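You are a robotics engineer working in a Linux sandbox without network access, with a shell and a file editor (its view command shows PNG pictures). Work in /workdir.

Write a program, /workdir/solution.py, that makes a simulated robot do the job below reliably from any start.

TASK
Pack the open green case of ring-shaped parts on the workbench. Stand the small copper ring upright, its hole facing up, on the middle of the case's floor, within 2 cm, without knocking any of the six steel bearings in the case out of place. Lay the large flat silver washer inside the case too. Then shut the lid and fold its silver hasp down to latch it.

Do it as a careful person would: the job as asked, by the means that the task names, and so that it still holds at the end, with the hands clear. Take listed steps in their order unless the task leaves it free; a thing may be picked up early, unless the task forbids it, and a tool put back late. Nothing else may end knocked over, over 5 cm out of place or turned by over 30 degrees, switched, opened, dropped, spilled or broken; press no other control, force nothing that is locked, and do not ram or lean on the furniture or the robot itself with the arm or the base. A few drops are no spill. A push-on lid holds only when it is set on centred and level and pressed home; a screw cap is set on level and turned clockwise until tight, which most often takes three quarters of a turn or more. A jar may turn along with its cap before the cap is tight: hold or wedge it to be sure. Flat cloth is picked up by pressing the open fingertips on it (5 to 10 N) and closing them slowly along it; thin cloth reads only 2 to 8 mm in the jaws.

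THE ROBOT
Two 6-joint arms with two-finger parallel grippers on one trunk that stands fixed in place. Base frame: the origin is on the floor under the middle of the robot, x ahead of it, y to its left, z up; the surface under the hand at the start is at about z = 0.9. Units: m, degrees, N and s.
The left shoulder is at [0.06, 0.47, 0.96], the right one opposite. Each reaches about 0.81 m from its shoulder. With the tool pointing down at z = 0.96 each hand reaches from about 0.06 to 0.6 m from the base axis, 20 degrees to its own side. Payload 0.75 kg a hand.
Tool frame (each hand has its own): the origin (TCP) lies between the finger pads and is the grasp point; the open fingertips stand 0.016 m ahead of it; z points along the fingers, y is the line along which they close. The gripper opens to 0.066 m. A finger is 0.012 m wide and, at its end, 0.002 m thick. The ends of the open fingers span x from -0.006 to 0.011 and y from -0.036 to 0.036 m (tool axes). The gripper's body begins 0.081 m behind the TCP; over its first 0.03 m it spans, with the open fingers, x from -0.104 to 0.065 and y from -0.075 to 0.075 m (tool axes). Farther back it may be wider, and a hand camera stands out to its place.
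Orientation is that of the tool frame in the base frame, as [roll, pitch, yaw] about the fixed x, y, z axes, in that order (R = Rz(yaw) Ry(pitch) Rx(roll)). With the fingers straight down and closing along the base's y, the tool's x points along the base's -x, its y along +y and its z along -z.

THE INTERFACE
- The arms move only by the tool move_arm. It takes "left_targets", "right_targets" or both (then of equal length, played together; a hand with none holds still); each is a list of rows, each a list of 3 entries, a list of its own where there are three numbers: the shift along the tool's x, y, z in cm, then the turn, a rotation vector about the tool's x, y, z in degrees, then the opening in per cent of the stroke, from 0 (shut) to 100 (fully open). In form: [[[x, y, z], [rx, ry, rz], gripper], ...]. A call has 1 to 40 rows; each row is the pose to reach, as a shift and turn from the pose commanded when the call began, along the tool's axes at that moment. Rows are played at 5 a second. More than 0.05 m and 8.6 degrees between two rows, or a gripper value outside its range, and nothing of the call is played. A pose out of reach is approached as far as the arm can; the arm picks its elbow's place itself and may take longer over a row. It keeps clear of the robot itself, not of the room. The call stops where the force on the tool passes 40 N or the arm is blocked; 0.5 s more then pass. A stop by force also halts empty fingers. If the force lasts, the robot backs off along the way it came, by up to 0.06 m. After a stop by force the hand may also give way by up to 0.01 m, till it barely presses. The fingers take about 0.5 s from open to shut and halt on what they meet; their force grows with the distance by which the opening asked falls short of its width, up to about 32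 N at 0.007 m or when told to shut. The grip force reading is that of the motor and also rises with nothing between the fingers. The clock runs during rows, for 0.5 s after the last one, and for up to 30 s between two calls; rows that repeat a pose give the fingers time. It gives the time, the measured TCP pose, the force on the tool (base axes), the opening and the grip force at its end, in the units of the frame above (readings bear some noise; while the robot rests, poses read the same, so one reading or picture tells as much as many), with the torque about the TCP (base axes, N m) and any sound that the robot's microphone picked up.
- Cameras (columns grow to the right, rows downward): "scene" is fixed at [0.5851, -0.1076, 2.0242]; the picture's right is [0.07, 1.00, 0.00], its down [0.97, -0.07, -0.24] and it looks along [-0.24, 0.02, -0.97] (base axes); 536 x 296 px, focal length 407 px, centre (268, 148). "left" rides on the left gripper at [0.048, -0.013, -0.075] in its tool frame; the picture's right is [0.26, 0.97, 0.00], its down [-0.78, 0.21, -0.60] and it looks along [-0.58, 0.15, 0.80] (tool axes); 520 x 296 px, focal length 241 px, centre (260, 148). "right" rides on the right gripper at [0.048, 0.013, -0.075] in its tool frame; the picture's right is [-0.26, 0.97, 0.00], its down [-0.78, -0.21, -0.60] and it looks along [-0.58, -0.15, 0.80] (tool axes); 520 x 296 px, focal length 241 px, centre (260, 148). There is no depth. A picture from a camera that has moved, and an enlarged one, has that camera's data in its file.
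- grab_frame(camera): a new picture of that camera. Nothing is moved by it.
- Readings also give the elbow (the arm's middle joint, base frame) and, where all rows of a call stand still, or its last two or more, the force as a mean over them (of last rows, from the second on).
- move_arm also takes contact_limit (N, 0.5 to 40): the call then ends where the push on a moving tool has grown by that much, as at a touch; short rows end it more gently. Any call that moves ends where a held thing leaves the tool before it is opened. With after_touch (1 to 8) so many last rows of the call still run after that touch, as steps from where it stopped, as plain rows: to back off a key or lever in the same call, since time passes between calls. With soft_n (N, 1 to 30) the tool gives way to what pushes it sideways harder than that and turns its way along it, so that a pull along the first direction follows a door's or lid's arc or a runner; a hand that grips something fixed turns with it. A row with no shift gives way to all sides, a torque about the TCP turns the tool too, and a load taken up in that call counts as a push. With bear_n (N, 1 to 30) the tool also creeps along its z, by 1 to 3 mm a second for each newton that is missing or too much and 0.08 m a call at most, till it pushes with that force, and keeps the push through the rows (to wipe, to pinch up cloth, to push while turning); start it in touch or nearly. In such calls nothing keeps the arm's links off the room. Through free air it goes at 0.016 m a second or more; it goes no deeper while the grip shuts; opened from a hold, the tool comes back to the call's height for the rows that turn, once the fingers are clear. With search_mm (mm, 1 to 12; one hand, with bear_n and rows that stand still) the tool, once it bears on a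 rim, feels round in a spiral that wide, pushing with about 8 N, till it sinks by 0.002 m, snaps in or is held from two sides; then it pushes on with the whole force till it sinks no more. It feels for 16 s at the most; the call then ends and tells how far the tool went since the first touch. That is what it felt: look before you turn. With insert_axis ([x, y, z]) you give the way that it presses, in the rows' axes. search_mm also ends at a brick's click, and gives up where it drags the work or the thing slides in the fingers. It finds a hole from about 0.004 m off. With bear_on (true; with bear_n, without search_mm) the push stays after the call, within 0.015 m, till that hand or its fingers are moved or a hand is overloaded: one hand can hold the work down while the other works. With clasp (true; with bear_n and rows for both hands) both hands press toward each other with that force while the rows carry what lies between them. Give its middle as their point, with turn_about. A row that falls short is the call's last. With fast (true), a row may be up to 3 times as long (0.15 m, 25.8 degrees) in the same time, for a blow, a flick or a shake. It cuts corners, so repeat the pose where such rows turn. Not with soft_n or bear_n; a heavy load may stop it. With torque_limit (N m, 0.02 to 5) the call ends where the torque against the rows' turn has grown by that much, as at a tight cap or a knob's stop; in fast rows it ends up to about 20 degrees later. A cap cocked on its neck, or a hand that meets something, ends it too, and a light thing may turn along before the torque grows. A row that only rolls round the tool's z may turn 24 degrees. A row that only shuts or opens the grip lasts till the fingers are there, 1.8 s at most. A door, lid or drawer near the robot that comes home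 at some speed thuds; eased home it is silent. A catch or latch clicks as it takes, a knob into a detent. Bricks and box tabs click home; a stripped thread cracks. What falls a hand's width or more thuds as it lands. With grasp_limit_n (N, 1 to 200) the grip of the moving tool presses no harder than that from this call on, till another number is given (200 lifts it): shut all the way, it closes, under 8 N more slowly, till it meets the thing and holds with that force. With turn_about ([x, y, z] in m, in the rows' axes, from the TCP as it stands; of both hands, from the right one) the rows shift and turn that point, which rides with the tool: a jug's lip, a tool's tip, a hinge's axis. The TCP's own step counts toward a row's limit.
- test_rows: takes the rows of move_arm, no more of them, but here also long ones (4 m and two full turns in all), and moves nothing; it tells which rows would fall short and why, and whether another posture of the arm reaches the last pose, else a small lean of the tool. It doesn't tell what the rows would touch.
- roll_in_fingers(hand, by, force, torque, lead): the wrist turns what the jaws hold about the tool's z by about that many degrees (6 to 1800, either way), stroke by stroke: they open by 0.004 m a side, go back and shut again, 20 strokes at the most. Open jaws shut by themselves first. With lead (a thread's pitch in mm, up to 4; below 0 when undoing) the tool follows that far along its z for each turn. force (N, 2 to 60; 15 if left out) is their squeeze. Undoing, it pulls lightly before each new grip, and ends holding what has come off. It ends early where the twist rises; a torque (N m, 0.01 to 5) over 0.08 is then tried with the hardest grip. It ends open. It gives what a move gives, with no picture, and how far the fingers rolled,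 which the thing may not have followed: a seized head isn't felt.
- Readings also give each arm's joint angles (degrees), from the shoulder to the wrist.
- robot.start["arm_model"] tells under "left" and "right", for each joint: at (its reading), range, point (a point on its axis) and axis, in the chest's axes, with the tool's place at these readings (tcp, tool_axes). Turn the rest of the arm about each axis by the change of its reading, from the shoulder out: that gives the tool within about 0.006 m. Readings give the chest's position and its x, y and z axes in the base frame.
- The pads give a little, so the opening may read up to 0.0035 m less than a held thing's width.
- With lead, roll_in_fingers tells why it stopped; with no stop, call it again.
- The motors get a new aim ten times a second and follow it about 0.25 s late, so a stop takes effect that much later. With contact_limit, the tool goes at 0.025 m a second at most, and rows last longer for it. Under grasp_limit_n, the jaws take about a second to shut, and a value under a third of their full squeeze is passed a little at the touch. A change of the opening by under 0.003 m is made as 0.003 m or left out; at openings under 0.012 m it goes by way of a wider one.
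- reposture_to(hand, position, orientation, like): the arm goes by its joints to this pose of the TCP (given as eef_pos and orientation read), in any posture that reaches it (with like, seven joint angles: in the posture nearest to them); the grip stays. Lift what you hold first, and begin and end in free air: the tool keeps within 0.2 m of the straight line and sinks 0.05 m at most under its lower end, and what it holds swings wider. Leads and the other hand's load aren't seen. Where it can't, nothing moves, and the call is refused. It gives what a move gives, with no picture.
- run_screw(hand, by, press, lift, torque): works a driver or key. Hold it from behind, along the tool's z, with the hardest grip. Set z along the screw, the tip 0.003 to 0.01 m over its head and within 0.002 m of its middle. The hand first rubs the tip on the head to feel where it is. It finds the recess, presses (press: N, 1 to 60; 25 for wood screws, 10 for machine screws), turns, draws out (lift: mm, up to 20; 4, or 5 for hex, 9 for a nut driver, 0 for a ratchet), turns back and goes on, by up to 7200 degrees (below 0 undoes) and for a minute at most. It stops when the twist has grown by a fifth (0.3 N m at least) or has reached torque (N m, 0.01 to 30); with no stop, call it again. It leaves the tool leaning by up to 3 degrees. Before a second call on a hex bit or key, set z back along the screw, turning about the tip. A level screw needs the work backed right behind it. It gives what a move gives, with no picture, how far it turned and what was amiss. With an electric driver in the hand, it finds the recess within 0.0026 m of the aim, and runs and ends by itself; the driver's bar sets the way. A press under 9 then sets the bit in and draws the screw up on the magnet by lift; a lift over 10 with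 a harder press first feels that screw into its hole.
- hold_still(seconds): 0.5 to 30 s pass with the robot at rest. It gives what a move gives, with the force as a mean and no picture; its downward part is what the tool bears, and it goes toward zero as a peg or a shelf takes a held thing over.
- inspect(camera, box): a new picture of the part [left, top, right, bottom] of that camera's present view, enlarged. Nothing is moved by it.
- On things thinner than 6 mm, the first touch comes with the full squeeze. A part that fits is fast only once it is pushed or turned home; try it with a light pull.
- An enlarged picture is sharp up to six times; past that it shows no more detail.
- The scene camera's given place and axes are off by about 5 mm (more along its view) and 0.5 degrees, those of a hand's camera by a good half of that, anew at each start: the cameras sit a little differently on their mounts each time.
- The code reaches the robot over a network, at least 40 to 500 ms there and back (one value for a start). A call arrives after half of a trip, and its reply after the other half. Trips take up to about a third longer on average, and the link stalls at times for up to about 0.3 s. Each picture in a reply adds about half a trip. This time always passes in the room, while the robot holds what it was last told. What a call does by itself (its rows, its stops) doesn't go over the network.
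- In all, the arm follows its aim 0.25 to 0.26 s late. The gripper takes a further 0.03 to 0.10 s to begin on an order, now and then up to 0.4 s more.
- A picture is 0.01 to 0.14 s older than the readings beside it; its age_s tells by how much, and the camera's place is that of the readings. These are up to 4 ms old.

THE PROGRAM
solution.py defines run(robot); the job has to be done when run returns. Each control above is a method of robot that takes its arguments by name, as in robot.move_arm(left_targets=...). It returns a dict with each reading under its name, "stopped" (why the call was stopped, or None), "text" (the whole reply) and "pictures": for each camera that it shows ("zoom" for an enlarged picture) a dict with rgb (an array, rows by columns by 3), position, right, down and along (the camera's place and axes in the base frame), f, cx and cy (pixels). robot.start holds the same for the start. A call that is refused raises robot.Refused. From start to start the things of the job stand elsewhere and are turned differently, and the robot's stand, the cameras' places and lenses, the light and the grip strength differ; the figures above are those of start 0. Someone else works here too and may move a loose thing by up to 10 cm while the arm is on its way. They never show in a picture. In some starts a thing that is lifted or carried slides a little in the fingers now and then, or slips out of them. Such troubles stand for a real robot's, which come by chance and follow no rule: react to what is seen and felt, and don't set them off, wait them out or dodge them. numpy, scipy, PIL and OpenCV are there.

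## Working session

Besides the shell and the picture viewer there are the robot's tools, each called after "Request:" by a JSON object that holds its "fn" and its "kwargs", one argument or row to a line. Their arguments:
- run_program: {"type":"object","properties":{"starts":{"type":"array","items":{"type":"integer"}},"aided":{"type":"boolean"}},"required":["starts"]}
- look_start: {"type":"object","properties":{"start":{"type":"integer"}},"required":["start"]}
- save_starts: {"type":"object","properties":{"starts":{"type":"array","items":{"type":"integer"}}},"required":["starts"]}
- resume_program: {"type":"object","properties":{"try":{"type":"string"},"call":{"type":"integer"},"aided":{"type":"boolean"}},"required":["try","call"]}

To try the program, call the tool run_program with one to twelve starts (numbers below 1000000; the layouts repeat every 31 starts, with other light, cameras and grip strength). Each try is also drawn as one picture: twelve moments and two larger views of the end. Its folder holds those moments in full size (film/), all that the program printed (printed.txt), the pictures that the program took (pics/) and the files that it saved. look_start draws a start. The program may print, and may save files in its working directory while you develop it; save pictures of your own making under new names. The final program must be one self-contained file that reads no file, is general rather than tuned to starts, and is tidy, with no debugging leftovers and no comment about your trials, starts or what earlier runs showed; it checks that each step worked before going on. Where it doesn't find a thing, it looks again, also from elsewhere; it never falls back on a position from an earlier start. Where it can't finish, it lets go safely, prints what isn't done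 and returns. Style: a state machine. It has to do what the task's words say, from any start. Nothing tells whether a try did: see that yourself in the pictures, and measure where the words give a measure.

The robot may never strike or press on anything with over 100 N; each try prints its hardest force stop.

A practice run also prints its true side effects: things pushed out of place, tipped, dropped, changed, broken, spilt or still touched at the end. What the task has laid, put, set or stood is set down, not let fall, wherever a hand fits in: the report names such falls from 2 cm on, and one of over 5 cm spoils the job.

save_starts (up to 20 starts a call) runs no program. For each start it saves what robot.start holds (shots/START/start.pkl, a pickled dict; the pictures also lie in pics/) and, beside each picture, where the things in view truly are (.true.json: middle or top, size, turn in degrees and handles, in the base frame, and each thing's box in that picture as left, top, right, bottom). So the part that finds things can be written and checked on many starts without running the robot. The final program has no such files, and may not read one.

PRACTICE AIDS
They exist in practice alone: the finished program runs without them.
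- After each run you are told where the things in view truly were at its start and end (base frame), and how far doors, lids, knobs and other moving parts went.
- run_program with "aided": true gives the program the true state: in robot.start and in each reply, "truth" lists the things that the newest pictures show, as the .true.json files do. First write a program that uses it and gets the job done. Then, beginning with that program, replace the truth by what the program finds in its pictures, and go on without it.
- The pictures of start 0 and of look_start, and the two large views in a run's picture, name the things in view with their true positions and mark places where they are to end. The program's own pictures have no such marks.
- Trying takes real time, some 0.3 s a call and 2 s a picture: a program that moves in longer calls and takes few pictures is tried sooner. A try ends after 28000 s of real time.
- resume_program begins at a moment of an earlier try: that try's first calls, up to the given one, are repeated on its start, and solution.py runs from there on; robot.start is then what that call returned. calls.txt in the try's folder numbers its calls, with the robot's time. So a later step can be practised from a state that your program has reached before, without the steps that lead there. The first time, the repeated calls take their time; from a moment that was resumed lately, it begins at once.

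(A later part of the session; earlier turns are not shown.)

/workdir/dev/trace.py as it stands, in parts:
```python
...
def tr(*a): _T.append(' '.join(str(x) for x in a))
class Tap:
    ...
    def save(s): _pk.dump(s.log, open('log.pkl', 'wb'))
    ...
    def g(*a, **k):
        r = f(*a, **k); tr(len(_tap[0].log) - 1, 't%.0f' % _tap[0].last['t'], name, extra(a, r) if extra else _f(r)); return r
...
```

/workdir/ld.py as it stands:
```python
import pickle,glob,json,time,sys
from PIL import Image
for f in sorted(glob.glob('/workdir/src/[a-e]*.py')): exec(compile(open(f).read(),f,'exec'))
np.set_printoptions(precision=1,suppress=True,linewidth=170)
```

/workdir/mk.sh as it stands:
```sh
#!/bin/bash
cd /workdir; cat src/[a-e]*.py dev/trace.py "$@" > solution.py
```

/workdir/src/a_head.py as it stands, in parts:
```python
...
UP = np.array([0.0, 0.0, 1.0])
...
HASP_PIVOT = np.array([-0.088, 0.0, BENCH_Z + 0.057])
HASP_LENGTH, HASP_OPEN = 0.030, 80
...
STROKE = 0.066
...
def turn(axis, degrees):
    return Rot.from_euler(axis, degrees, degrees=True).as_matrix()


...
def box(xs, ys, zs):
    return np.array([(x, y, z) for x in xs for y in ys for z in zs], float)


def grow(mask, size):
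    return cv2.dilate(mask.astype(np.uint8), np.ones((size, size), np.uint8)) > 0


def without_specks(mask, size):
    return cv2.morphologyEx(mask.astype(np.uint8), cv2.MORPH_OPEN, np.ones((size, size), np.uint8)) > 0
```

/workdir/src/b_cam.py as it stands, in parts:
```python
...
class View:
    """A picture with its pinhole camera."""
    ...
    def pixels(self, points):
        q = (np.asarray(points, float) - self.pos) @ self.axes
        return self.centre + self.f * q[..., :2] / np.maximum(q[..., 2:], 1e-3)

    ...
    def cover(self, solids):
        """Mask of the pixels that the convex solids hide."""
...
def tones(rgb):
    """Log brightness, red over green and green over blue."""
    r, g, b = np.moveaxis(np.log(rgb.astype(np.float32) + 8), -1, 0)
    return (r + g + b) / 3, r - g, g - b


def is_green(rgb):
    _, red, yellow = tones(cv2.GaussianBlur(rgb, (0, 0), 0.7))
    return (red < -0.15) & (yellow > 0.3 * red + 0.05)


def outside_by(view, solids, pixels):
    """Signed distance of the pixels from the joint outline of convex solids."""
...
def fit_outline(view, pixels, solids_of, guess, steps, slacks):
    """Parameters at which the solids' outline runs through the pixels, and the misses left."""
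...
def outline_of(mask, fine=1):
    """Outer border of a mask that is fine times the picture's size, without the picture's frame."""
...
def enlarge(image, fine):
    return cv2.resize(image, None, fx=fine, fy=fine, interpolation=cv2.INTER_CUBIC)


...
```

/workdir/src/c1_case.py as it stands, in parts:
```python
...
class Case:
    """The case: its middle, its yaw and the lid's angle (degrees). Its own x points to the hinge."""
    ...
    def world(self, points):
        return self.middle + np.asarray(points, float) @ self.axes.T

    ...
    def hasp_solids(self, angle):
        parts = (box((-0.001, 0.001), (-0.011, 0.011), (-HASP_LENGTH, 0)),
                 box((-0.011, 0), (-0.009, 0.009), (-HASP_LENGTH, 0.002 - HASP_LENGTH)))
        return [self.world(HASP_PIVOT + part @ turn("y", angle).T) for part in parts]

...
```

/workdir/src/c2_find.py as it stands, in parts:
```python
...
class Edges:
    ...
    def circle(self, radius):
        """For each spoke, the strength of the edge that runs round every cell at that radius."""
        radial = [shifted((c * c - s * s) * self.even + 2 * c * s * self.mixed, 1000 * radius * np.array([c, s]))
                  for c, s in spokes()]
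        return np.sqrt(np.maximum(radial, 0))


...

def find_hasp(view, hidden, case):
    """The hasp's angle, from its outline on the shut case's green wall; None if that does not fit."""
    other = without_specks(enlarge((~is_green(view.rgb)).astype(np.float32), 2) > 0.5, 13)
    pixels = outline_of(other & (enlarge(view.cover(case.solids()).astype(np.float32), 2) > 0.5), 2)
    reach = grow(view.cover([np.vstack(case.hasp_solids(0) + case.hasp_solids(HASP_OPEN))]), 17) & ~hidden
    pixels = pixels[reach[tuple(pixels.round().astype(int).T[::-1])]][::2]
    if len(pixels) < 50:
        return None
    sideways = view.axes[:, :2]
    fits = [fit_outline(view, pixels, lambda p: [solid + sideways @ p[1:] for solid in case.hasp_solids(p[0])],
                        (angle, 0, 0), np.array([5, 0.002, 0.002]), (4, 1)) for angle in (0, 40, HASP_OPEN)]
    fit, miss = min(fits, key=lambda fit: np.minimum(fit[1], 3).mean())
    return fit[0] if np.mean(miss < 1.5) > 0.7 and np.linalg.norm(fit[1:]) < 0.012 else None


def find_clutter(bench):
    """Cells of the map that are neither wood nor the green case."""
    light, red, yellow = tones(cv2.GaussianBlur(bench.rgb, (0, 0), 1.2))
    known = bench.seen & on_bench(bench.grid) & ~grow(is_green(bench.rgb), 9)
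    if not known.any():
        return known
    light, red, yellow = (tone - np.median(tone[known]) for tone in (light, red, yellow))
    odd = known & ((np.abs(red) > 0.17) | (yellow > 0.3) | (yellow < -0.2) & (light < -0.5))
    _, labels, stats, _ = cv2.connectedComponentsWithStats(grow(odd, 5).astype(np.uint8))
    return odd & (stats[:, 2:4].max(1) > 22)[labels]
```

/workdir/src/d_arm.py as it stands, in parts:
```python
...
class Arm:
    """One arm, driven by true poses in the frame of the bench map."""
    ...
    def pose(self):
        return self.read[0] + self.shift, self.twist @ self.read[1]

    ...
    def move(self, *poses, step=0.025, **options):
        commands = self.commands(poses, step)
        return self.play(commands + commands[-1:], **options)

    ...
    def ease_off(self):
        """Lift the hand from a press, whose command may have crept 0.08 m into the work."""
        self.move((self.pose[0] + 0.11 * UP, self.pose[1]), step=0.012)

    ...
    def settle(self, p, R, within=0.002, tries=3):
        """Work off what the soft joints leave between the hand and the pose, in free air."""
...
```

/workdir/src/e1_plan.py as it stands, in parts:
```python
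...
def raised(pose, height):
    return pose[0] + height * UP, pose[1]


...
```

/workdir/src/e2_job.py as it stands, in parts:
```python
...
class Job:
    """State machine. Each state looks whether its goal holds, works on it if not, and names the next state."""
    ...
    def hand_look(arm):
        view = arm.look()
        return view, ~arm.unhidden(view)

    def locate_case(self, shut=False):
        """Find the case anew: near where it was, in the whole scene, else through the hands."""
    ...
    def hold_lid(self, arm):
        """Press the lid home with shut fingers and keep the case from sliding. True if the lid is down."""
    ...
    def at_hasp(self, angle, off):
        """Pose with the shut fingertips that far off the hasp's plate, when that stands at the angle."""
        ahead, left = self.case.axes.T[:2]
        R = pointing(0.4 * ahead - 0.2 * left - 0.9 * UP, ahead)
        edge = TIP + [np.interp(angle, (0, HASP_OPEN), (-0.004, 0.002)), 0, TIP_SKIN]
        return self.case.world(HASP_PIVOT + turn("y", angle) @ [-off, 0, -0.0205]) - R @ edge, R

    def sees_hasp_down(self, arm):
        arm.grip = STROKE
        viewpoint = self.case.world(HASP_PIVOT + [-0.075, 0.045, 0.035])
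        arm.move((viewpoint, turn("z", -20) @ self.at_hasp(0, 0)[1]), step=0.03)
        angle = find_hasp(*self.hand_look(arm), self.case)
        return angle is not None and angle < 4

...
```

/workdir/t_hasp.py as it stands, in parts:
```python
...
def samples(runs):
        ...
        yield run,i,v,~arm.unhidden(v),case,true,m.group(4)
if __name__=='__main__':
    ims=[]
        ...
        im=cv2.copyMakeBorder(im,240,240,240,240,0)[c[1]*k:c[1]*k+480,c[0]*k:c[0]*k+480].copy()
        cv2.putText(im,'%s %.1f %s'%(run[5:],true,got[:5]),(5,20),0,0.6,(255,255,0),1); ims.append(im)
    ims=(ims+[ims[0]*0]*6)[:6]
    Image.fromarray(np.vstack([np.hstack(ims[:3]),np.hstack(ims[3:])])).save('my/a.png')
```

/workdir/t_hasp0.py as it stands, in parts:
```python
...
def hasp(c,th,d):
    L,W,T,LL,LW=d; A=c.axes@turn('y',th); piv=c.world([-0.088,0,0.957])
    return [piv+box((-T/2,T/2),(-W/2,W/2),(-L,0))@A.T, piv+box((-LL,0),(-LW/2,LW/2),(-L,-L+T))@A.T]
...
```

```bash
cd /workdir && cat > t_hasp2.py <<'EOF'
exec(open('t_hasp.py').read().split("if __name__")[0])
S=[]
for run,i,v,h,case,true,got in samples(sorted(glob.glob('runs/02[234]_*')+glob.glob('runs/01[68]_start11'))):
    S.append((run,i,v,h,case,true,got))
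pickle.dump([(r,i,v.__dict__,h,(c.middle,c.yaw),t,g) for r,i,v,h,c,t,g in S],open('my/hasp.pkl','wb'))
print(len(S)); print([(r[5:],round(t),g[:5]) for r,i,v,h,c,t,g in S if t<40])
ims=[]
for run,i,v,h,case,true,got in [s for s in S if s[5]<40][::5][:4]+[s for s in S if s[5]>40][::14][:2]:
    c=v.pixels(case.world(HASP_PIVOT+turn('y',true)@[-0.003,0,-0.016])).astype(int); k=5
    im=cv2.resize(v.rgb,None,fx=k,fy=k,interpolation=cv2.INTER_CUBIC)
    im=cv2.copyMakeBorder(im,220,220,220,220,0)[c[1]*k:c[1]*k+440,c[0]*k:c[0]*k+440].copy()
    cv2.putText(im,'%s %.1f %s'%(run[5:],true,got[:5]),(5,20),0,0.6,(255,255,0),1); ims.append(im)
Image.fromarray(np.vstack([np.hstack(ims[:3]),np.hstack(ims[3:])])).save('my/a.png')
EOF
python t_hasp2.py
```

```text
52
[('016_start11', 6, '-2.60'), ('018_start11', 0, '-7.40'), ('022_start14', 0, '-6.48'), ('022_start42', 0, '-3.62'), ('022_start62', 0, '-6.14'), ('022_start67', 0, '-3.91'), ('022_start75', 0, '-7.36'), ('022_start76', 0, '-5.04'), ('022_start80', 0, '-4.74'), ('023_start106', 0, '-6.06'), ('023_start107', 0, '-5.15'), ('023_start138', 0, '-3.85'), ('023_start45', 0, '-6.65'), ('023_start76', 0, '-4.96'), ('024_start15', 0, '-3.97'), ('024_start19', 0, '-4.61'), ('024_start20', 0, '-4.52'), ('024_start21', 0, '-4.17'), ('024_start22', 0, '-6.04'), ('024_start23', 0, '-6.58'), ('024_start24', 0, '-6.12'), ('024_start25', 0, '-2.80'), ('024_start26', 0, '-7.17'), ('024_start27', 0, '-8.43'), ('024_start28', 0, '-6.29'), ('024_start29', 0, '-7.65')]
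```

View /workdir/my/a.png

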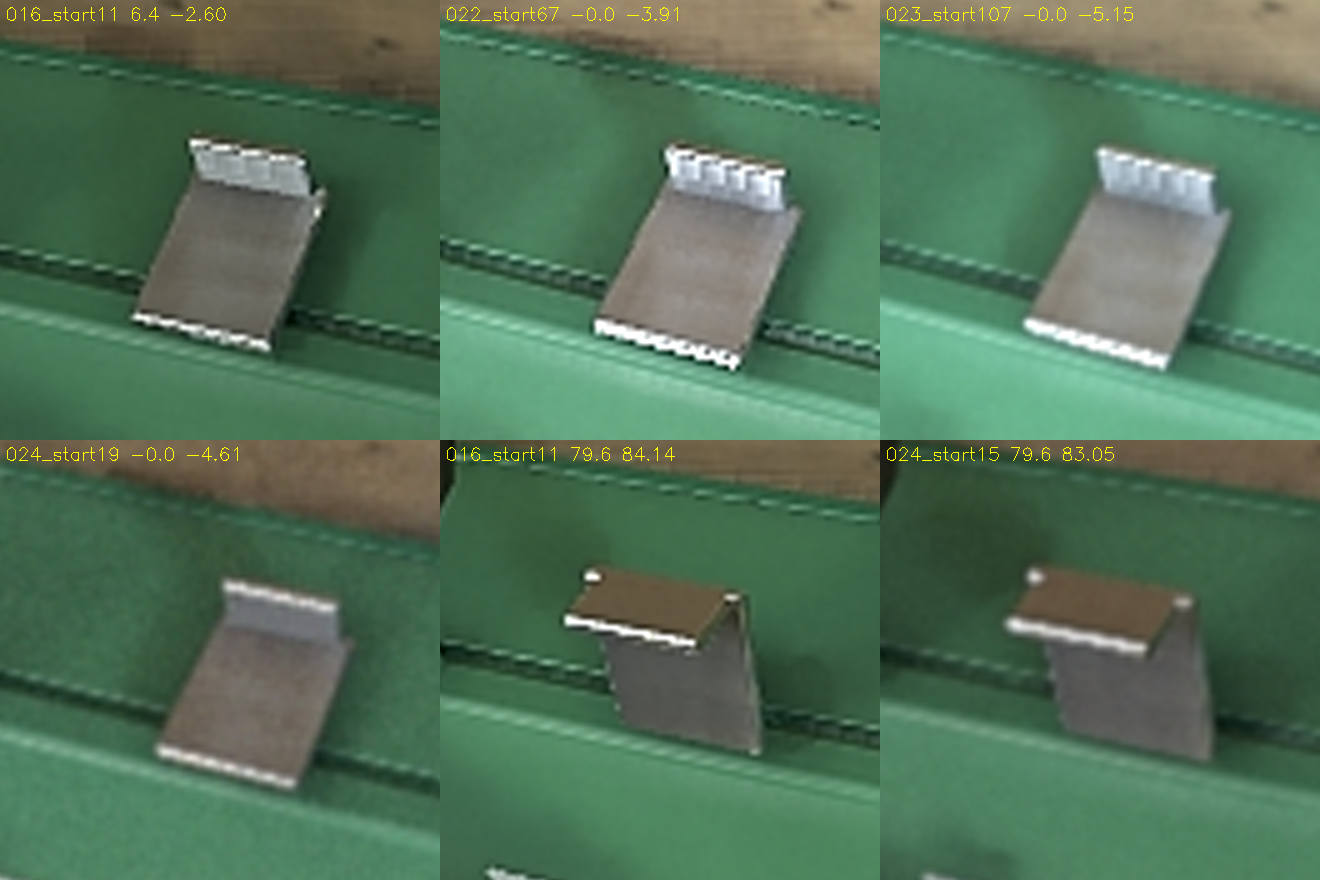

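```bash
cd /workdir && cat > t_hasp3.py <<'EOF'
exec(open('ld.py').read())
D=[]
for r,i,vd,h,(m,yaw),t,g in pickle.load(open('my/hasp.pkl','rb')):
    v=View(vd['rgb'],vd['pos'],vd['axes'],vd['f'],vd['centre']); case=Case(m[0],m[1],yaw)
    other = without_specks(enlarge((~is_green(v.rgb)).astype(np.float32), 2) > 0.5, 13)
    pixels = outline_of(other & (enlarge(v.cover(case.solids()).astype(np.float32), 2) > 0.5), 2)
    reach = grow(v.cover([np.vstack(case.hasp_solids(0) + case.hasp_solids(HASP_OPEN))]), 17) & ~h
    D.append((r,v,case,t,pixels[reach[tuple(pixels.round().astype(int).T[::-1])]][::2]))
def solids(case,a,m):
    L,w,th,tl,tw,tt,te=m/1000
    parts=(box((-th,th),(-w,w),(-L,0)),box((-tl,0),(-tw,tw),(-te,tt-te)))
    return [case.world(HASP_PIVOT+p@turn('y',a).T) for p in parts]
def one(v,case,px,m,a,free):
    sw=v.axes[:,:2]
    if free: f=lambda p:[s+sw@p[1:] for s in solids(case,p[0],m)]; g=(a,0,0); st=np.array([5,.002,.002])
    else: f=lambda p:[s+sw@p for s in solids(case,a,m)]; g=(0,0); st=np.array([.002,.002])
    return fit_outline(v,px,f,g,st,(4,1))
m=np.array([30,11,1,11,9,2,30.])
for it in range(4):
    off=[one(v,c,px,m,t,False)[0] for r,v,c,t,px in D]
    def res(x):
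        return np.concatenate([outside_by(v,[s+v.axes[:,:2]@o for s in solids(c,t,x)],px) for (r,v,c,t,px),o in zip(D,off)]+[(x-[30,11,1,11,9,2,30])*1.0])
    f=least_squares(res,m,loss='cauchy',f_scale=1); m=f.x; print(m.round(2),np.abs(f.fun).mean().round(3))
for mm in (m,):
    A=np.array([(t,one(v,c,px,mm,t,True)[0][0]) for r,v,c,t,px in D])
    print(A[A[:,0]<40,1]); print(A[A[:,0]>40,1])
EOF
python t_hasp3.py
```

```text
[30.3 11.6  0.  10.1  8.8  1.7 29.5] 0.66
[30.3 11.6  0.  10.1  8.8  1.7 29.5] 0.623
[30.3 11.6  0.  10.1  8.8  1.7 29.5] 0.623
[30.3 11.6  0.  10.1  8.8  1.7 29.5] 0.623
[ 2.7 -2.6 -0.9  1.5 -0.8  2.1 -1.9  0.9  2.2 -0.8  0.3  2.  -0.9  0.7  1.4  1.7  0.6  1.5 -0.1 -0.5 -1.2  3.  -1.3 -2.9 -0.8 -1.8]
[81.1 81.6 81.8 81.  81.1 80.8 82.7 79.7 79.5 81.4 81.6 81.7 80.8 79.9 80.5 80.6 81.6 81.1 81.5 81.1 80.9 80.2 82.1 83.  80.7 81.5]
```

```bash
cd /workdir && cat > t_got.py <<'EOF'
exec(open('ld.py').read())
import re
for run in sorted(sum([glob.glob('runs/%s*'%a) for a in sys.argv[1:]],[])):
    log=pickle.load(open(run+'/log.pkl','rb')); T=open(run+'/trace.txt').read()
    def tru(i,name): return [np.array(t['centre'])*1000 for l in log[:i+1] for t in l[2].get('truth',[]) if t['name']==name and 'centre' in t][-1]
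    try:
        i0=int(re.search(r'(\d+) t\d+ shut_lid latch',T).group(1))+1; ih=int(re.search(r'(\d+) t\d+ find_hasp',T).group(1))
        m=[m for m in re.finditer(r'(\d+) t\d+ move l \w+ to \[(.*?)\] err \[(.*?)\]',T)]
        k=[x for x in m if abs(float(x.group(2).split()[2])-952.3)<0.3][0]; i=int(k.group(1))
        got=20+float(k.group(3).split()[0])
        l0=tru(i0,'bearing case lid'); lh=tru(ih,'bearing case lid'); h=tru(i,'bearing case hasp')
        print(run[5:],'lid0 %.0f held %.0f'%(l0[0],lh[0]),'got %.1f'%got,'hasp moved %.1f'%(h[0]-l0[0]+88.5),'got at home %.1f'%(got-(h[0]-l0[0]+88.5)))
    except Exception as e: print(run,e)
EOF
python t_got.py 022 023 024
```

```text
022_start14 lid0 448 held 449 got 5.4 hasp moved 6.5 got at home -1.1
022_start42 lid0 449 held 451 got 1.1 hasp moved 4.5 got at home -3.4
runs/022_start45 'NoneType' object has no attribute 'group'
022_start62 lid0 447 held 450 got 21.5 hasp moved 247.5 got at home -226.0
022_start67 lid0 449 held 451 got 7.6 hasp moved 11.5 got at home -3.9
022_start75 lid0 448 held 450 got 9.0 hasp moved 10.5 got at home -1.5
022_start76 lid0 451 held 453 got 4.0 hasp moved 8.5 got at home -4.5
022_start80 lid0 448 held 451 got 20.5 hasp moved 247.5 got at home -227.0
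023_start106 lid0 448 held 450 got 8.2 hasp moved 10.5 got at home -2.3
023_start107 lid0 449 held 450 got 8.9 hasp moved 12.5 got at home -3.6
023_start138 lid0 447 held 449 got 9.9 hasp moved 12.5 got at home -2.6
023_start45 lid0 447 held 448 got 7.6 hasp moved 9.5 got at home -1.9
023_start76 lid0 448 held 450 got 9.1 hasp moved 14.5 got at home -5.4
024_start15 lid0 449 held 451 got 8.1 hasp moved 11.5 got at home -3.4
024_start19 lid0 448 held 450 got 20.2 hasp moved 246.5 got at home -226.3
024_start20 lid0 449 held 451 got 9.6 hasp moved 11.5 got at home -1.9
024_start21 lid0 449 held 451 got 8.8 hasp moved 10.5 got at home -1.7
024_start22 lid0 447 held 450 got 9.5 hasp moved 12.5 got at home -3.0
024_start23 lid0 449 held 452 got 9.5 hasp moved 11.5 got at home -2.0
024_start24 lid0 449 held 451 got 4.3 hasp moved 5.5 got at home -1.2
024_start25 lid0 448 held 450 got 8.8 hasp moved 13.5 got at home -4.7
024_start26 lid0 449 held 451 got 10.5 hasp moved 12.5 got at home -2.0
024_start27 lid0 452 held 454 got 7.2 hasp moved 10.5 got at home -3.3
024_start28 lid0 449 held 450 got 6.5 hasp moved 9.5 got at home -3.0
024_start29 lid0 449 held 452 got 18.8 hasp moved 245.5 got at home -226.7
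```

```bash
cd /workdir && cat > dev/h2.py <<'EOF'

_P = []
def _state(job, tag):
    r = job.robot.last; T = {t['name']: t for t in r['truth']}
    lid = T.get('bearing case lid', {}); h = T.get('bearing case hasp', {})
    tr('EXP', tag, 'hasp %.1f' % h.get('now', -99), 'lid', np.array(lid.get('centre', [0]*3)) * 1000,
          'L', (job.left.pose[0] - job.at_hasp(0, 0)[0]) * 1000, np.array(r['left_contact_force']), 'R', np.array(r['right_contact_force']))
    return h.get('now', -99)
def _exp(job):
    job.locate_case(shut=True)
    b = Arm.bear_down; Arm.bear_down = lambda s, n: b(s, 25)
    job.hold_lid(job.right); _state(job, 'held')
    arm = job.left; job.sees_hasp_down(arm); arm.grip = 0.0; _state(job, 'looked')
    above = job.at_hasp(HASP_OPEN, 0.015)
    arm.move(raised(above, 0.02), above); arm.settle(*job.at_hasp(HASP_OPEN, 0.012), 0.002, 2)
    home, R = job.at_hasp(0, 0)
    ahead, stiff = job.case.axes[:, 0], np.cross(UP, home - arm.shoulder)
    arm.move(*[job.at_hasp(a, 0.002) for a in range(HASP_OPEN, -1, -16)], step=0.003)
    for o in (-2, 2, 5, 8, 14):
        arm.move((home + o / 1000 * (stiff / (stiff @ ahead)), R), step=0.003); _state(job, 'o%d' % o)
        arm.move(job.at_hasp(0, 0.008), job.at_hasp(0, 0.04), step=0.008)
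        arm.grip = STROKE
        for name, off, az in (('front', [-0.075, 0.045, 0.035], -20), ('side', [-0.045, 0.085, 0.04], -55)):
            arm.move((job.case.world(HASP_PIVOT + off), turn("z", az) @ job.at_hasp(0, 0)[1]), step=0.03)
            v, h = job.hand_look(arm)
            _P.append((name, dict(v.__dict__), h, (job.case.middle.copy(), job.case.yaw), _state(job, name)))
        arm.grip = 0.0
        arm.move(raised(job.at_hasp(0, 0.04), 0.04), job.at_hasp(0, 0.03), job.at_hasp(0, 0.012))
    job.right.ease_off(); _state(job, 'off'); _pk.dump(_P, open('hasp.pkl', 'wb'))
Job.latch = _exp; Job.place_ring = lambda job: 'shut_lid'
EOF
./mk.sh dev/h2.py
```

```text
(no output)
```

Request:
{"fn": "run_program", "kwargs": {
  "starts": [29,11,26],
  "aided": true
}}

```text
start 29: the program ran to its end; ended at 151 s after 78 calls; force stops 0; side effects: none; picture: runs/028_start29/film.png
truly, at the start (base frame, m): copper ferrule middle [0.39, -0.113, 0.908], turned -94.0 degrees; bearing case top [0.45, 0.1, 0.905], turned -90.0 degrees; ball bearing middle [0.41, 0.1, 0.908], turned -87.0 degrees; ball bearing middle [0.485, 0.1, 0.908], turned -95.0 degrees; fender washer middle [0.427, 0.359, 0.901], turned 134.0 degrees; bearing case lid middle [0.57, 0.099, 1.027], turned to 110.0 degrees (shut 0.0, open 110.0); bearing case hasp middle [0.606, 0.1, 1.125], turned to 80.0 degrees (shut 0.0, open 80.0); brass knob middle [0.4, -0.23, 0.913], turned 0.0 degrees; moisture meter switch middle [0.577, 0.471, 0.93], slid to -0.0 (shut 0.0, open 0.012); cordless driver chuck middle [0.63, 0.326, 1.094], turned to -0.0 degrees (shut 0.0, open 360.0); moisture meter middle [0.569, 0.518, 0.913], turned 100.0 degrees; ball bearing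 middle [0.41, 0.18, 0.908], turned -93.0 degrees; walnut serving board middle [0.63, -0.51, 0.91], turned 90.0 degrees; ball bearing middle [0.485, 0.18, 0.908], turned -95.0 degrees; cordless driver trigger middle [0.684, 0.316, 1.051], slid to -0.0 (shut 0.0, open 0.008); cordless driver direction switch middle [0.691, 0.319, 1.07], slid to 0.0 (shut 0.0, open 0.008)
truly, at the end (base frame, m): copper ferrule middle [0.39, -0.113, 0.908], turned -94.0 degrees; fender washer middle [0.427, 0.359, 0.901], turned 134.0 degrees; bearing case lid middle [0.454, 0.104, 0.954], turned to -0.0 degrees (shut 0.0, open 110.0); bearing case hasp middle [0.366, 0.104, 0.94], turned to -0.0 degrees (shut 0.0, open 80.0); bearing case middle [0.455, 0.104, 0.924], turned -90.0 degrees; brass knob middle [0.4, -0.23, 0.913], turned 0.0 degrees; shelf beam middle [0.62, -0.22, 0.93], turned 90.0 degrees; cordless driver chuck middle [0.63, 0.326, 1.094], turned to -0.0 degrees (shut 0.0, open 360.0); cordless driver trigger middle [0.684, 0.316, 1.051], slid to -0.0 (shut 0.0, open 0.008); cordless driver direction switch middle [0.691, 0.319, 1.07], slid to 0.0 (shut 0.0, open 0.008); hammer middle [0.76, -0.24, 0.916], turned 90.0 degrees; cordless driver middle [0.72, 0.31, 1.035], turned 170.0 degrees; battery pack middle [0.72, 0.31, 0.924], turned 170.0 degrees; moisture meter switch middle [0.577, 0.471, 0.93], slid to -0.0 (shut 0.0, open 0.012)
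truly, parts that move: bearing case lid turns from 0 (shut) to 110 (open) degrees: 110 at the start, -0 to 110 on the way, -0 at the end; bearing case hasp turns from 0 (shut) to 80 (open) degrees: 80 at the start, -0 to 80 on the way, -0 at the end; moisture meter switch slides from 0 (shut) to 12 (open) mm: -0 at the start, -0 to -0 on the way, -0 at the end; cordless driver chuck turns from 0 (shut) to 360 (open) degrees: -0 at the start, -0 to -0 on the way, -0 at the end; cordless driver trigger slides from 0 (shut) to 8 (open) mm: -0 at the start, -0 to -0 on the way, -0 at the end; cordless driver direction switch slides from 0 (shut) to 8 (open) mm: 0 at the start, 0 to 0 on the way, 0 at the end; centre top bench drawer slides from 0 (shut) to 380 (open) mm: 0 at the start, 0 to 0 on the way, 0 at the end; centre middle bench drawer slides from 0 (shut) to 380 (open) mm: 0 at the start, 0 to 0 on the way, 0 at the end
Done: the ring and the washer are in the case, the lid is shut and the hasp is latched.

start 11: the program ran to its end; ended at 153 s after 77 calls; force stops 0; side effects: none; picture: runs/028_start11/film.png
truly, at the start (base frame, m): copper ferrule middle [0.525, -0.255, 0.908], turned -145.0 degrees; bearing case top [0.45, -0.05, 0.905], turned -90.0 degrees; ball bearing middle [0.41, -0.05, 0.908], turned -87.0 degrees; ball bearing middle [0.485, -0.05, 0.908], turned -95.0 degrees; fender washer middle [0.422, 0.319, 0.901], turned 62.0 degrees; bearing case lid middle [0.57, -0.051, 1.027], turned to 110.0 degrees (shut 0.0, open 110.0); bearing case hasp middle [0.606, -0.05, 1.125], turned to 80.0 degrees (shut 0.0, open 80.0); brass knob middle [0.4, -0.38, 0.913], turned 0.0 degrees; started nail middle [0.62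, -0.45, 0.975], slid to 0.0 (shut 0.0, open 0.025); bar clamp middle [0.6, 0.659, 0.912], turned 0.0 degrees; moisture meter middle [0.569, 0.368, 0.913], turned 100.0 degrees; moisture meter switch middle [0.577, 0.321, 0.93], slid to -0.0 (shut 0.0, open 0.012); bar clamp jaw middle [0.555, 0.656, 0.912], slid to -0.0 (shut 0.0, open 0.16); shelf beam middle [0.62, -0.37, 0.93], turned 90.0 degrees; bar clamp pad middle [0.547, 0.69, 0.912], slid to 0.0 (shut 0.0, open 0.024); ball bearing middle [0.41, -0.13, 0.908], turned -95.0 degrees
truly, at the end (base frame, m): copper ferrule middle [0.525, -0.255, 0.908], turned -145.0 degrees; fender washer middle [0.422, 0.319, 0.901], turned 62.0 degrees; bearing case lid middle [0.456, -0.044, 0.954], turned to -0.0 degrees (shut 0.0, open 110.0); bearing case hasp middle [0.367, -0.044, 0.94], turned to 3.8 degrees (shut 0.0, open 80.0); bearing case middle [0.457, -0.043, 0.924], turned -89.0 degrees; old nail middle [0.62, -0.29, 0.959], slid to 0.016 (shut 0.0, open 0.025); brass knob middle [0.4, -0.38, 0.913], turned 0.0 degrees; shelf beam middle [0.62, -0.37, 0.93], turned 90.0 degrees; cordless driver chuck middle [0.63, 0.176, 1.094], turned to -0.0 degrees (shut 0.0, open 360.0); cordless driver trigger middle [0.684, 0.166, 1.051], slid to -0.0 (shut 0.0, open 0.008); cordless driver direction switch middle [0.691, 0.169, 1.07], slid to 0.0 (shut 0.0, open 0.008); cordless driver middle [0.72, 0.16, 1.035], turned 170.0 degrees; hammer middle [0.76, -0.39, 0.916], turned 90.0 degrees; battery pack middle [0.72, 0.16, 0.924], turned 170.0 degrees; moisture meter switch middle [0.577, 0.321, 0.93], slid to -0.0 (shut 0.0, open 0.012)
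truly, parts that move: bearing case lid turns from 0 (shut) to 110 (open) degrees: 110 at the start, -0 to 110 on the way, -0 at the end; bearing case hasp turns from 0 (shut) to 80 (open) degrees: 80 at the start, 3.8 to 80 on the way, 3.8 at the end; started nail slides from 0 (shut) to 25 (open) mm: 0 at the start, 0 to 0 on the way, 0 at the end; moisture meter switch slides from 0 (shut) to 12 (open) mm: -0 at the start, -0 to -0 on the way, -0 at the end; bar clamp jaw slides from 0 (shut) to 160 (open) mm: -0 at the start, -0 to -0 on the way, -0 at the end; bar clamp pad slides from 0 (shut) to 24 (open) mm: 0 at the start, 0 to 0 on the way, 0 at the end; cordless driver chuck turns from 0 (shut) to 360 (open) degrees: -0 at the start, -0 to -0 on the way, -0 at the end; centre top bench drawer slides from 0 (shut) to 380 (open) mm: 0 at the start, 0 to 0 on the way, 0 at the end
Done: the ring and the washer are in the case, the lid is shut and the hasp is latched.

start 26: the program ran to its end; ended at 150 s after 76 calls; force stops 0; side effects: none; picture: runs/028_start26/film.png
truly, at the start (base frame, m): copper ferrule middle [0.334, -0.174, 0.908], turned 178.0 degrees; bearing case top [0.45, 0.05, 0.905], turned -90.0 degrees; ball bearing middle [0.41, 0.05, 0.908], turned -87.0 degrees; ball bearing middle [0.485, 0.05, 0.908], turned -95.0 degrees; fender washer middle [0.42, 0.312, 0.901], turned -30.0 degrees; bearing case lid middle [0.57, 0.049, 1.027], turned to 110.0 degrees (shut 0.0, open 110.0); bearing case hasp middle [0.606, 0.05, 1.125], turned to 80.0 degrees (shut 0.0, open 80.0); brass knob middle [0.4, -0.28, 0.913], turned 0.0 degrees; moisture meter switch middle [0.577, 0.421, 0.93], slid to -0.0 (shut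 0.0, open 0.012); moisture meter middle [0.569, 0.468, 0.913], turned 100.0 degrees; cordless driver chuck middle [0.63, 0.276, 1.094], turned to -0.0 degrees (shut 0.0, open 360.0); walnut serving board middle [0.63, -0.56, 0.91], turned 90.0 degrees; bar clamp middle [0.6, 0.759, 0.912], turned 0.0 degrees; north top bench drawer middle [0.479, 0.545, 0.77], slid to 0.0 (shut 0.0, open 0.38); ball bearing middle [0.41, 0.13, 0.908], turned -93.0 degrees; shelf beam middle [0.62, -0.27, 0.93], turned 90.0 degrees
truly, at the end (base frame, m): copper ferrule middle [0.334, -0.174, 0.908], turned 178.0 degrees; fender washer middle [0.42, 0.312, 0.901], turned -30.0 degrees; bearing case lid middle [0.454, 0.056, 0.954], turned to -0.0 degrees (shut 0.0, open 110.0); bearing case hasp middle [0.366, 0.057, 0.94], turned to -0.0 degrees (shut 0.0, open 80.0); bearing case middle [0.455, 0.057, 0.924], turned -90.0 degrees; centre top bench drawer middle [0.479, 0.055, 0.77], slid to 0.0 (shut 0.0, open 0.38); shelf beam middle [0.62, -0.27, 0.93], turned 90.0 degrees; cordless driver chuck middle [0.63, 0.276, 1.094], turned to -0.0 degrees (shut 0.0, open 360.0); cordless driver trigger middle [0.684, 0.266, 1.051], slid to -0.0 (shut 0.0, open 0.008); cordless driver direction switch middle [0.691, 0.269, 1.07], slid to 0.0 (shut 0.0, open 0.008); cordless driver middle [0.72, 0.26, 1.035], turned 170.0 degrees; hammer middle [0.76, -0.29, 0.916], turned 90.0 degrees; battery pack middle [0.72, 0.26, 0.924], turned 170.0 degrees; moisture meter switch middle [0.577, 0.421, 0.93], slid to -0.0 (shut 0.0, open 0.012)
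truly, parts that move: bearing case lid turns from 0 (shut) to 110 (open) degrees: 110 at the start, -0 to 110 on the way, -0 at the end; bearing case hasp turns from 0 (shut) to 80 (open) degrees: 80 at the start, -0 to 80 on the way, -0 at the end; moisture meter switch slides from 0 (shut) to 12 (open) mm: -0 at the start, -0 to -0 on the way, -0 at the end; cordless driver chuck turns from 0 (shut) to 360 (open) degrees: -0 at the start, -0 to -0 on the way, -0 at the end; north top bench drawer slides from 0 (shut) to 380 (open) mm: 0 at the start, 0 to 0 on the way, 0 at the end; old nail slides from 0 (shut) to 25 (open) mm: 16 at the start, 16 to 16 on the way, 16 at the end; centre top bench drawer slides from 0 (shut) to 380 (open) mm: 0 at the start, 0 to 0 on the way, 0 at the end; cordless driver trigger slides from 0 (shut) to 8 (open) mm: -0 at the start, -0 to -0 on the way, -0 at the end
Done: the ring and the washer are in the case, the lid is shut and the hasp is latched.
```

```bash
cd /workdir && for s in 29 11 26; do echo == $s; grep EXP runs/028_start$s/trace.txt | grep -v "side\|front"; done
cat > t_hasp4.py <<'EOF'
exec(open('ld.py').read())
def hs(self,a):
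    parts=(box((-0.0002,0),(-0.0116,0.0116),(-HASP_LENGTH,0)),box((-0.010,0),(-0.009,0.009),(-0.0295,-0.028)))
    return [self.world(HASP_PIVOT+p@turn('y',a).T) for p in parts]
Case.hasp_solids=hs
ims=[]
for run in sorted(glob.glob('runs/028*')):
    o={'front':[],'side':[]}
    for name,vd,h,(m,yaw),t in pickle.load(open(run+'/hasp.pkl','rb')):
        v=View(vd['rgb'],vd['pos'],vd['axes'],vd['f'],vd['centre']); case=Case(m[0],m[1],yaw)
        g=find_hasp(v,h,case); o[name].append('%.1f:%s'%(t,'None' if g is None else '%.1f'%g))
        if name=='side' and len(o[name]) in (1,5): ims.append(v.rgb)
    print(run,o)
Image.fromarray(np.vstack([np.hstack(ims[i:i+2]) for i in (0,2,4)])).save('my/a.png')
EOF
python t_hasp4.py
```

```text
== 29
EXP held hasp 79.7 lid [452. 103. 954.] L [-143.6  372.6  208. ] [ 1.8  0.  -0.3] R [ 6.7  9.4 29.1]
EXP looked hasp 79.6 lid [454. 105. 954.] L [-68.7  40.1  40.3] [-5.9 10.8 -2.2] R [ 8.1 12.5 33.1]
EXP o-2 hasp 8.6 lid [454. 105. 954.] L [-1.5 -3.5  1.7] [-5.4  3.8 -4.5] R [ 3.8  4.2 30.4]
EXP o2 hasp -0.0 lid [454. 105. 954.] L [ 2.  -0.8 -2. ] [-9.4 11.5 -0.4] R [ 2.9  4.1 30. ]
EXP o5 hasp -0.0 lid [454. 105. 954.] L [ 2.2 -1.2 -2.8] [-14.1   9.6  -0.3] R [-0.1 -0.1 27.6]
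EXP o8 hasp -0.0 lid [455. 105. 954.] L [ 2.3  1.3 -2.5] [-15.5   9.7   0.2] R [ 0.6 -1.3 26.6]
EXP o14 hasp -0.0 lid [455. 105. 954.] L [ 3.4  3.4 -2.6] [-20.7  10.8  -0.2] R [-0.6 -1.2 25.9]
EXP off hasp -0.0 lid [454. 104. 954.] L [-11.8  -2.7  -0.8] [-6.1  8.7 -0.5] R [-17.2 -22.3  -9.1]
== 11
EXP held hasp 79.6 lid [454. -46. 954.] L [-151.9  526.2  207.8] [ 1.5 -0.8  0.1] R [ 3.6  3.4 30.7]
EXP looked hasp 79.6 lid [454. -46. 954.] L [-64.4  42.6  40.5] [-5.4 16.1 -3.5] R [ 3.6  2.5 30.5]
EXP o-2 hasp 18.4 lid [454. -46. 954.] L [-3.7 -1.9  1.8] [-9.5 17.   0.7] R [ 0.5  0.7 31.2]
EXP o2 hasp 14.7 lid [455. -45. 954.] L [-2.9 -0.9 -1.4] [-13.6  22.5  -2.9] R [-0.7  0.5 33.8]
EXP o5 hasp 10.3 lid [455. -45. 954.] L [-1.3  0.  -2.2] [-4.  -1.2  4.1] R [-0.8 -1.5 30.5]
EXP o8 hasp 9.9 lid [455. -45. 954.] L [-0.6 -1.3 -1.5] [-3.3 -4.1  4.5] R [-2.8 -3.6 31.5]
EXP o14 hasp 4.9 lid [456. -44. 954.] L [ 1.3  1.7 -2.4] [-16.2  20.   -2. ] R [-3.  -1.4 31.2]
EXP off hasp 3.8 lid [456. -44. 954.] L [-13.    2.3  -2.3] [-7.3 15.7 -1.1] R [-11.4 -10.7  -8.1]
== 26
EXP held hasp 79.6 lid [452.  54. 954.] L [-151.3  424.1  207.5] [ 1.2 -0.8  0.2] R [ 6.5  5.6 29.6]
EXP looked hasp 79.6 lid [452.  54. 954.] L [-64.9  41.6  39.8] [-6.2 13.1 -3.9] R [ 7.3  6.2 32.1]
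EXP o-2 hasp 21.7 lid [453.  55. 954.] L [-5.4 -2.9  3.2] [-9.7 10.2  1. ] R [ 5.8  3.1 30.6]
EXP o2 hasp 14.2 lid [453.  55. 954.] L [-3.3 -1.3 -0.1] [-12.1  14.2  -2. ] R [ 0.9 -1.1 30.5]
EXP o5 hasp 9.1 lid [454.  56. 954.] L [-1.2  0.2 -1.2] [-13.8  15.8  -2.3] R [ 2.4  1.4 32.9]
EXP o8 hasp 4.1 lid [454.  56. 954.] L [ 0.8  3.3 -0.7] [-15.4  14.   -1. ] R [-1.1 -3.3 28.3]
EXP o14 hasp -0.0 lid [454.  56. 954.] L [ 2.5  5.7 -2.4] [-16.4  14.   -3.2] R [-1.4 -2.4 28. ]
EXP off hasp -0.0 lid [454.  56. 954.] L [-12.    0.7  -0.1] [-7.2 10.  -0.4] R [-13.7 -16.   -8.8]
runs/028_start11 {'front': ['18.2:10.9', '14.6:8.2', '10.2:4.5', '9.8:4.7', '3.8:0.0'], 'side': ['18.2:None', '14.6:None', '10.2:None', '9.8:None', '3.8:None']}
runs/028_start26 {'front': ['21.7:20.1', '14.2:8.2', '8.7:3.4', '3.5:-0.4', '-0.0:-2.0'], 'side': ['21.7:None', '14.2:None', '8.7:None', '3.4:None', '-0.0:None']}
runs/028_start29 {'front': ['8.3:3.3', '-0.0:-2.3', '0.1:-2.7', '-0.0:-3.1', '-0.0:-3.4'], 'side': ['8.3:None', '-0.0:None', '0.1:None', '-0.0:None', '-0.0:None']}
```

View /workdir/my/a.png

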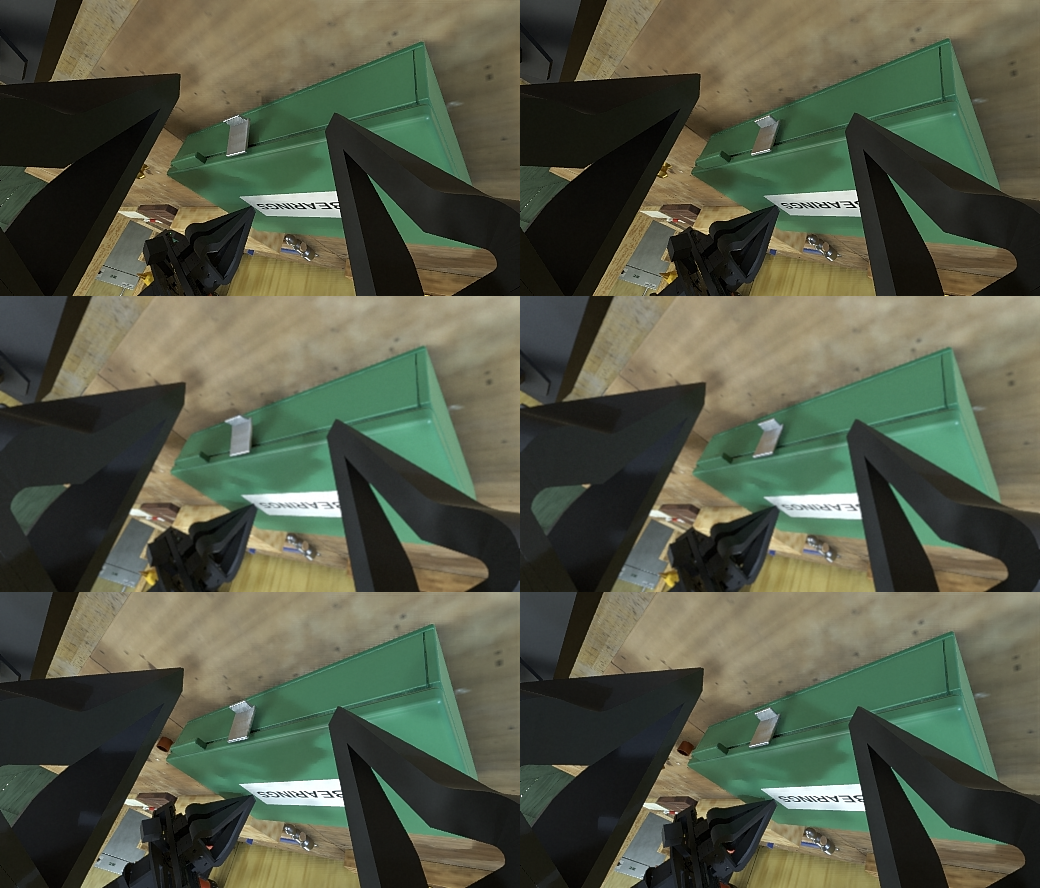

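```bash
cd /workdir && cat > t_hasp5.py <<'EOF'
exec(open('t_hasp4.py').read().split("ims=[]")[0])
ims=[]
for run in sorted(glob.glob('runs/028*')):
    n=0; o=[]
    for name,vd,h,(m,yaw),t in pickle.load(open(run+'/hasp.pkl','rb')):
        if name!='side': continue
        view=View(vd['rgb'],vd['pos'],vd['axes'],vd['f'],vd['centre']); case=Case(m[0],m[1],yaw); hidden=h; n+=1
        other = without_specks(enlarge((~is_green(view.rgb)).astype(np.float32), 2) > 0.5, 13)
        pixels = outline_of(other & (enlarge(view.cover(case.solids()).astype(np.float32), 2) > 0.5), 2)
        reach = grow(view.cover([np.vstack(case.hasp_solids(0) + case.hasp_solids(HASP_OPEN))]), 17) & ~hidden
        pixels = pixels[reach[tuple(pixels.round().astype(int).T[::-1])]][::2]
        sw=view.axes[:,:2]
        fits=[fit_outline(view,pixels,lambda p:[s+sw@p[1:] for s in case.hasp_solids(p[0])],(a,0,0),np.array([5,.002,.002]),(4,1)) for a in (0,40,80)]
        fit,miss=min(fits,key=lambda f:np.minimum(f[1],3).mean())
        o.append('%.1f:%.1f(%.2f %.0f)'%(t,fit[0],np.mean(miss<1.5),np.linalg.norm(fit[1:])*1000))
        if n in(1,5):
            k=5; c=view.pixels(case.world(HASP_PIVOT-[0.005,0,0.015])).astype(int)
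            im=cv2.resize(view.rgb,None,fx=k,fy=k,interpolation=cv2.INTER_CUBIC)
            for p in pixels: cv2.circle(im,tuple(((p+.5)*k).astype(int)),1,(255,0,0),-1)
            for s in case.hasp_solids(fit[0]): cv2.polylines(im,[cv2.convexHull(((view.pixels(s+sw@fit[1:])+.5)*k).round().astype(np.int32))],True,(255,255,0),1)
            ims.append(cv2.copyMakeBorder(im,200,200,200,200,0)[c[1]*k:c[1]*k+400,c[0]*k:c[0]*k+400])
    print(run,o)
Image.fromarray(np.vstack([np.hstack(ims[0::2]),np.hstack(ims[1::2])])).save('my/a.png')
EOF
python t_hasp5.py
```

```text
runs/028_start11 ['18.2:30.8(0.38 7)', '14.6:34.8(0.34 8)', '10.2:33.9(0.30 9)', '9.8:32.9(0.28 9)', '3.8:38.1(0.26 11)']
runs/028_start26 ['21.7:35.5(0.35 8)', '14.2:34.3(0.28 8)', '8.7:33.1(0.28 10)', '3.4:66.0(0.21 12)', '-0.0:66.3(0.22 12)']
runs/028_start29 ['8.3:33.0(0.30 9)', '-0.0:61.3(0.22 9)', '0.1:61.5(0.23 10)', '-0.0:61.8(0.22 10)', '-0.0:66.4(0.22 12)']
```

View /workdir/my/a.png

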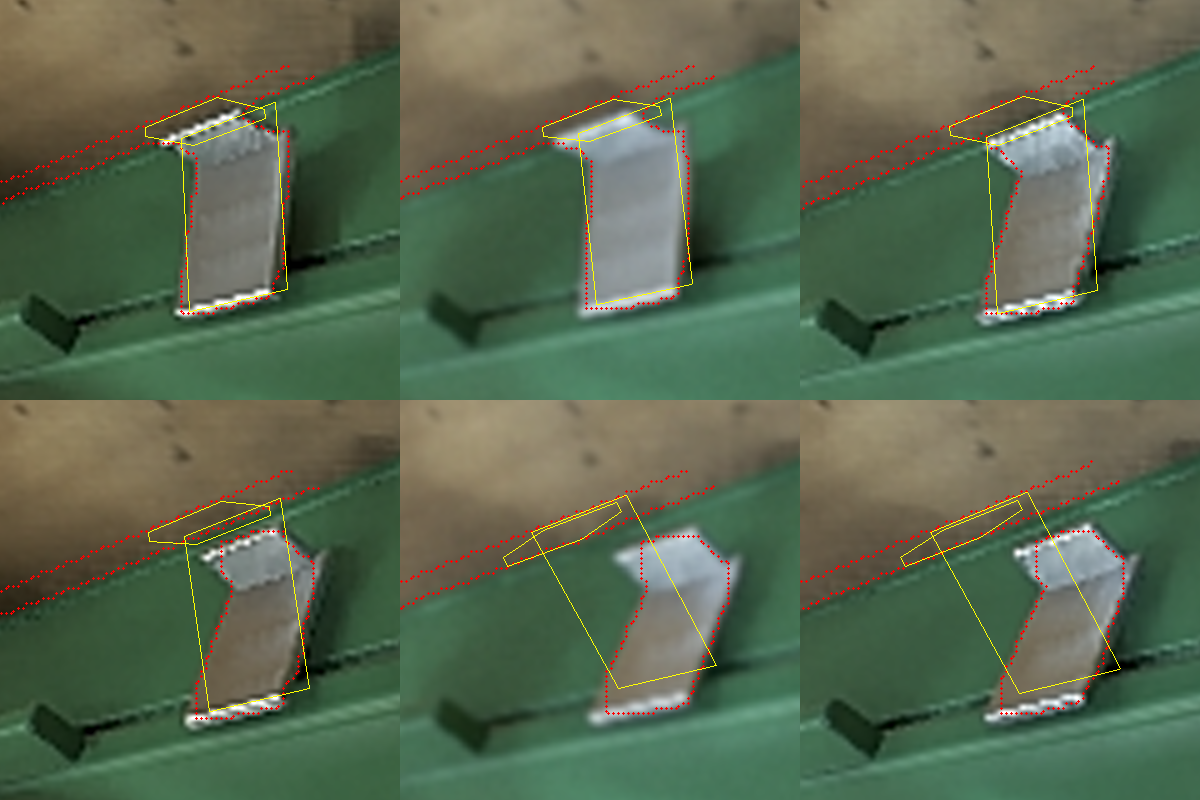

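```bash
cd /workdir && python - <<'EOF'
import re
p='src/c2_find.py'; s=open(p).read()
a=s.index("def find_hasp"); b=s.index("def find_clutter")
s=s[:a]+'''def find_hasp(view, hidden, case):
    """The angle of a hasp that is nearly down, from its outline on the green wall; None if that does not fit."""
    light, green = tones(view.rgb)[0], is_green(view.rgb)
    reach = grow(view.cover(case.hasp_solids(0)), 41) & ~hidden
    if not (reach & green).any():
        return None
    metal = enlarge((~green & (light > np.median(light[reach & green]) - 0.3)).astype(np.float32), 2) > 0.5
    count, labels = cv2.connectedComponents(without_specks(metal, 5).astype(np.uint8))
    patches = [labels == label for label in range(1, count) if reach[labels[::2, ::2] == label].all()]
    pixels = outline_of(max(patches, key=np.sum), 2)[::2] if patches else []
    if len(pixels) < 50:
        return None
    sideways = view.axes[:, :2]
    fit, miss = fit_outline(view, pixels, lambda p: [solid + sideways @ p[1:] for solid in case.hasp_solids(p[0])],
                            (5, 0, 0), np.array([5, 0.002, 0.002]), (8, 3, 1))
    return fit[0] if np.mean(miss < 1.5) > 0.7 else None


'''+s[b:]
open(p,'w').write(s)
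p='src/c1_case.py'; s=open(p).read()
a=s.index("        parts = (box((-0.001"); b=s.index("        return [self.world(HASP_PIVOT")
s=s[:a]+'''        parts = (box((-0.001, 0), (-0.0115, 0.0115), (-HASP_LENGTH, 0)),
                 box((-0.010, 0), (-0.009, 0.009), (-HASP_LENGTH, 0.002 - HASP_LENGTH)))
'''+s[b:]
open(p,'w').write(s)
EOF
cat > t_hasp6.py <<'EOF'
exec(open('ld.py').read())
def g(vd,h,m,yaw):
    r=find_hasp(View(vd['rgb'],vd['pos'],vd['axes'],vd['f'],vd['centre']),h,Case(m[0],m[1],yaw)); return 'None' if r is None else '%.1f'%r
for run in sorted(sum([glob.glob('runs/%s*'%a) for a in sys.argv[1:]],[])):
    o={}
    for name,vd,h,(m,yaw),t in pickle.load(open(run+'/hasp.pkl','rb')): o.setdefault(name,[]).append('%.1f:%s'%(t,g(vd,h,m,yaw)))
    print(run,o)
print(' '.join('%.0f:%s'%(t,g(vd,h,m,yaw)) for r,i,vd,h,(m,yaw),t,_ in pickle.load(open('my/hasp.pkl','rb'))))
EOF
python t_hasp6.py 028
```

```text
runs/028_start11 {'front': ['18.2:10.1', '14.6:7.2', '10.2:3.8', '9.8:3.0', '3.8:-1.0'], 'side': ['18.2:None', '14.6:None', '10.2:None', '9.8:None', '3.8:3.5']}
runs/028_start26 {'front': ['21.7:21.2', '14.2:7.3', '8.7:2.6', '3.5:-1.5', '-0.0:-2.4'], 'side': ['21.7:None', '14.2:None', '8.7:None', '3.4:3.7', '-0.0:0.1']}
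runs/028_start29 {'front': ['8.3:2.5', '-0.0:-2.6', '0.1:-3.0', '-0.0:-3.3', '-0.0:-3.5'], 'side': ['8.3:None', '-0.0:-0.1', '0.1:-0.6', '-0.0:-0.2', '-0.0:-0.2']}
80:None 6:2.1 80:None -0:-3.7 80:None -0:-1.4 80:None -0:0.3 80:None -0:-1.2 80:None -0:0.5 80:None -0:-2.4 80:None -0:0.0 80:None -0:1.0 80:None -0:-1.6 80:None -0:-0.3 80:None -0:1.3 80:None -0:-1.6 80:None -0:0.9 80:None -0:1.0 80:None -0:0.9 80:None -0:-0.2 80:None -0:0.4 80:None -0:-1.1 80:None -0:-0.6 80:None -0:-1.5 80:None -0:1.8 80:None -0:-1.9 80:None -0:-3.0 80:None -0:-1.4 80:None -0:-2.3
```

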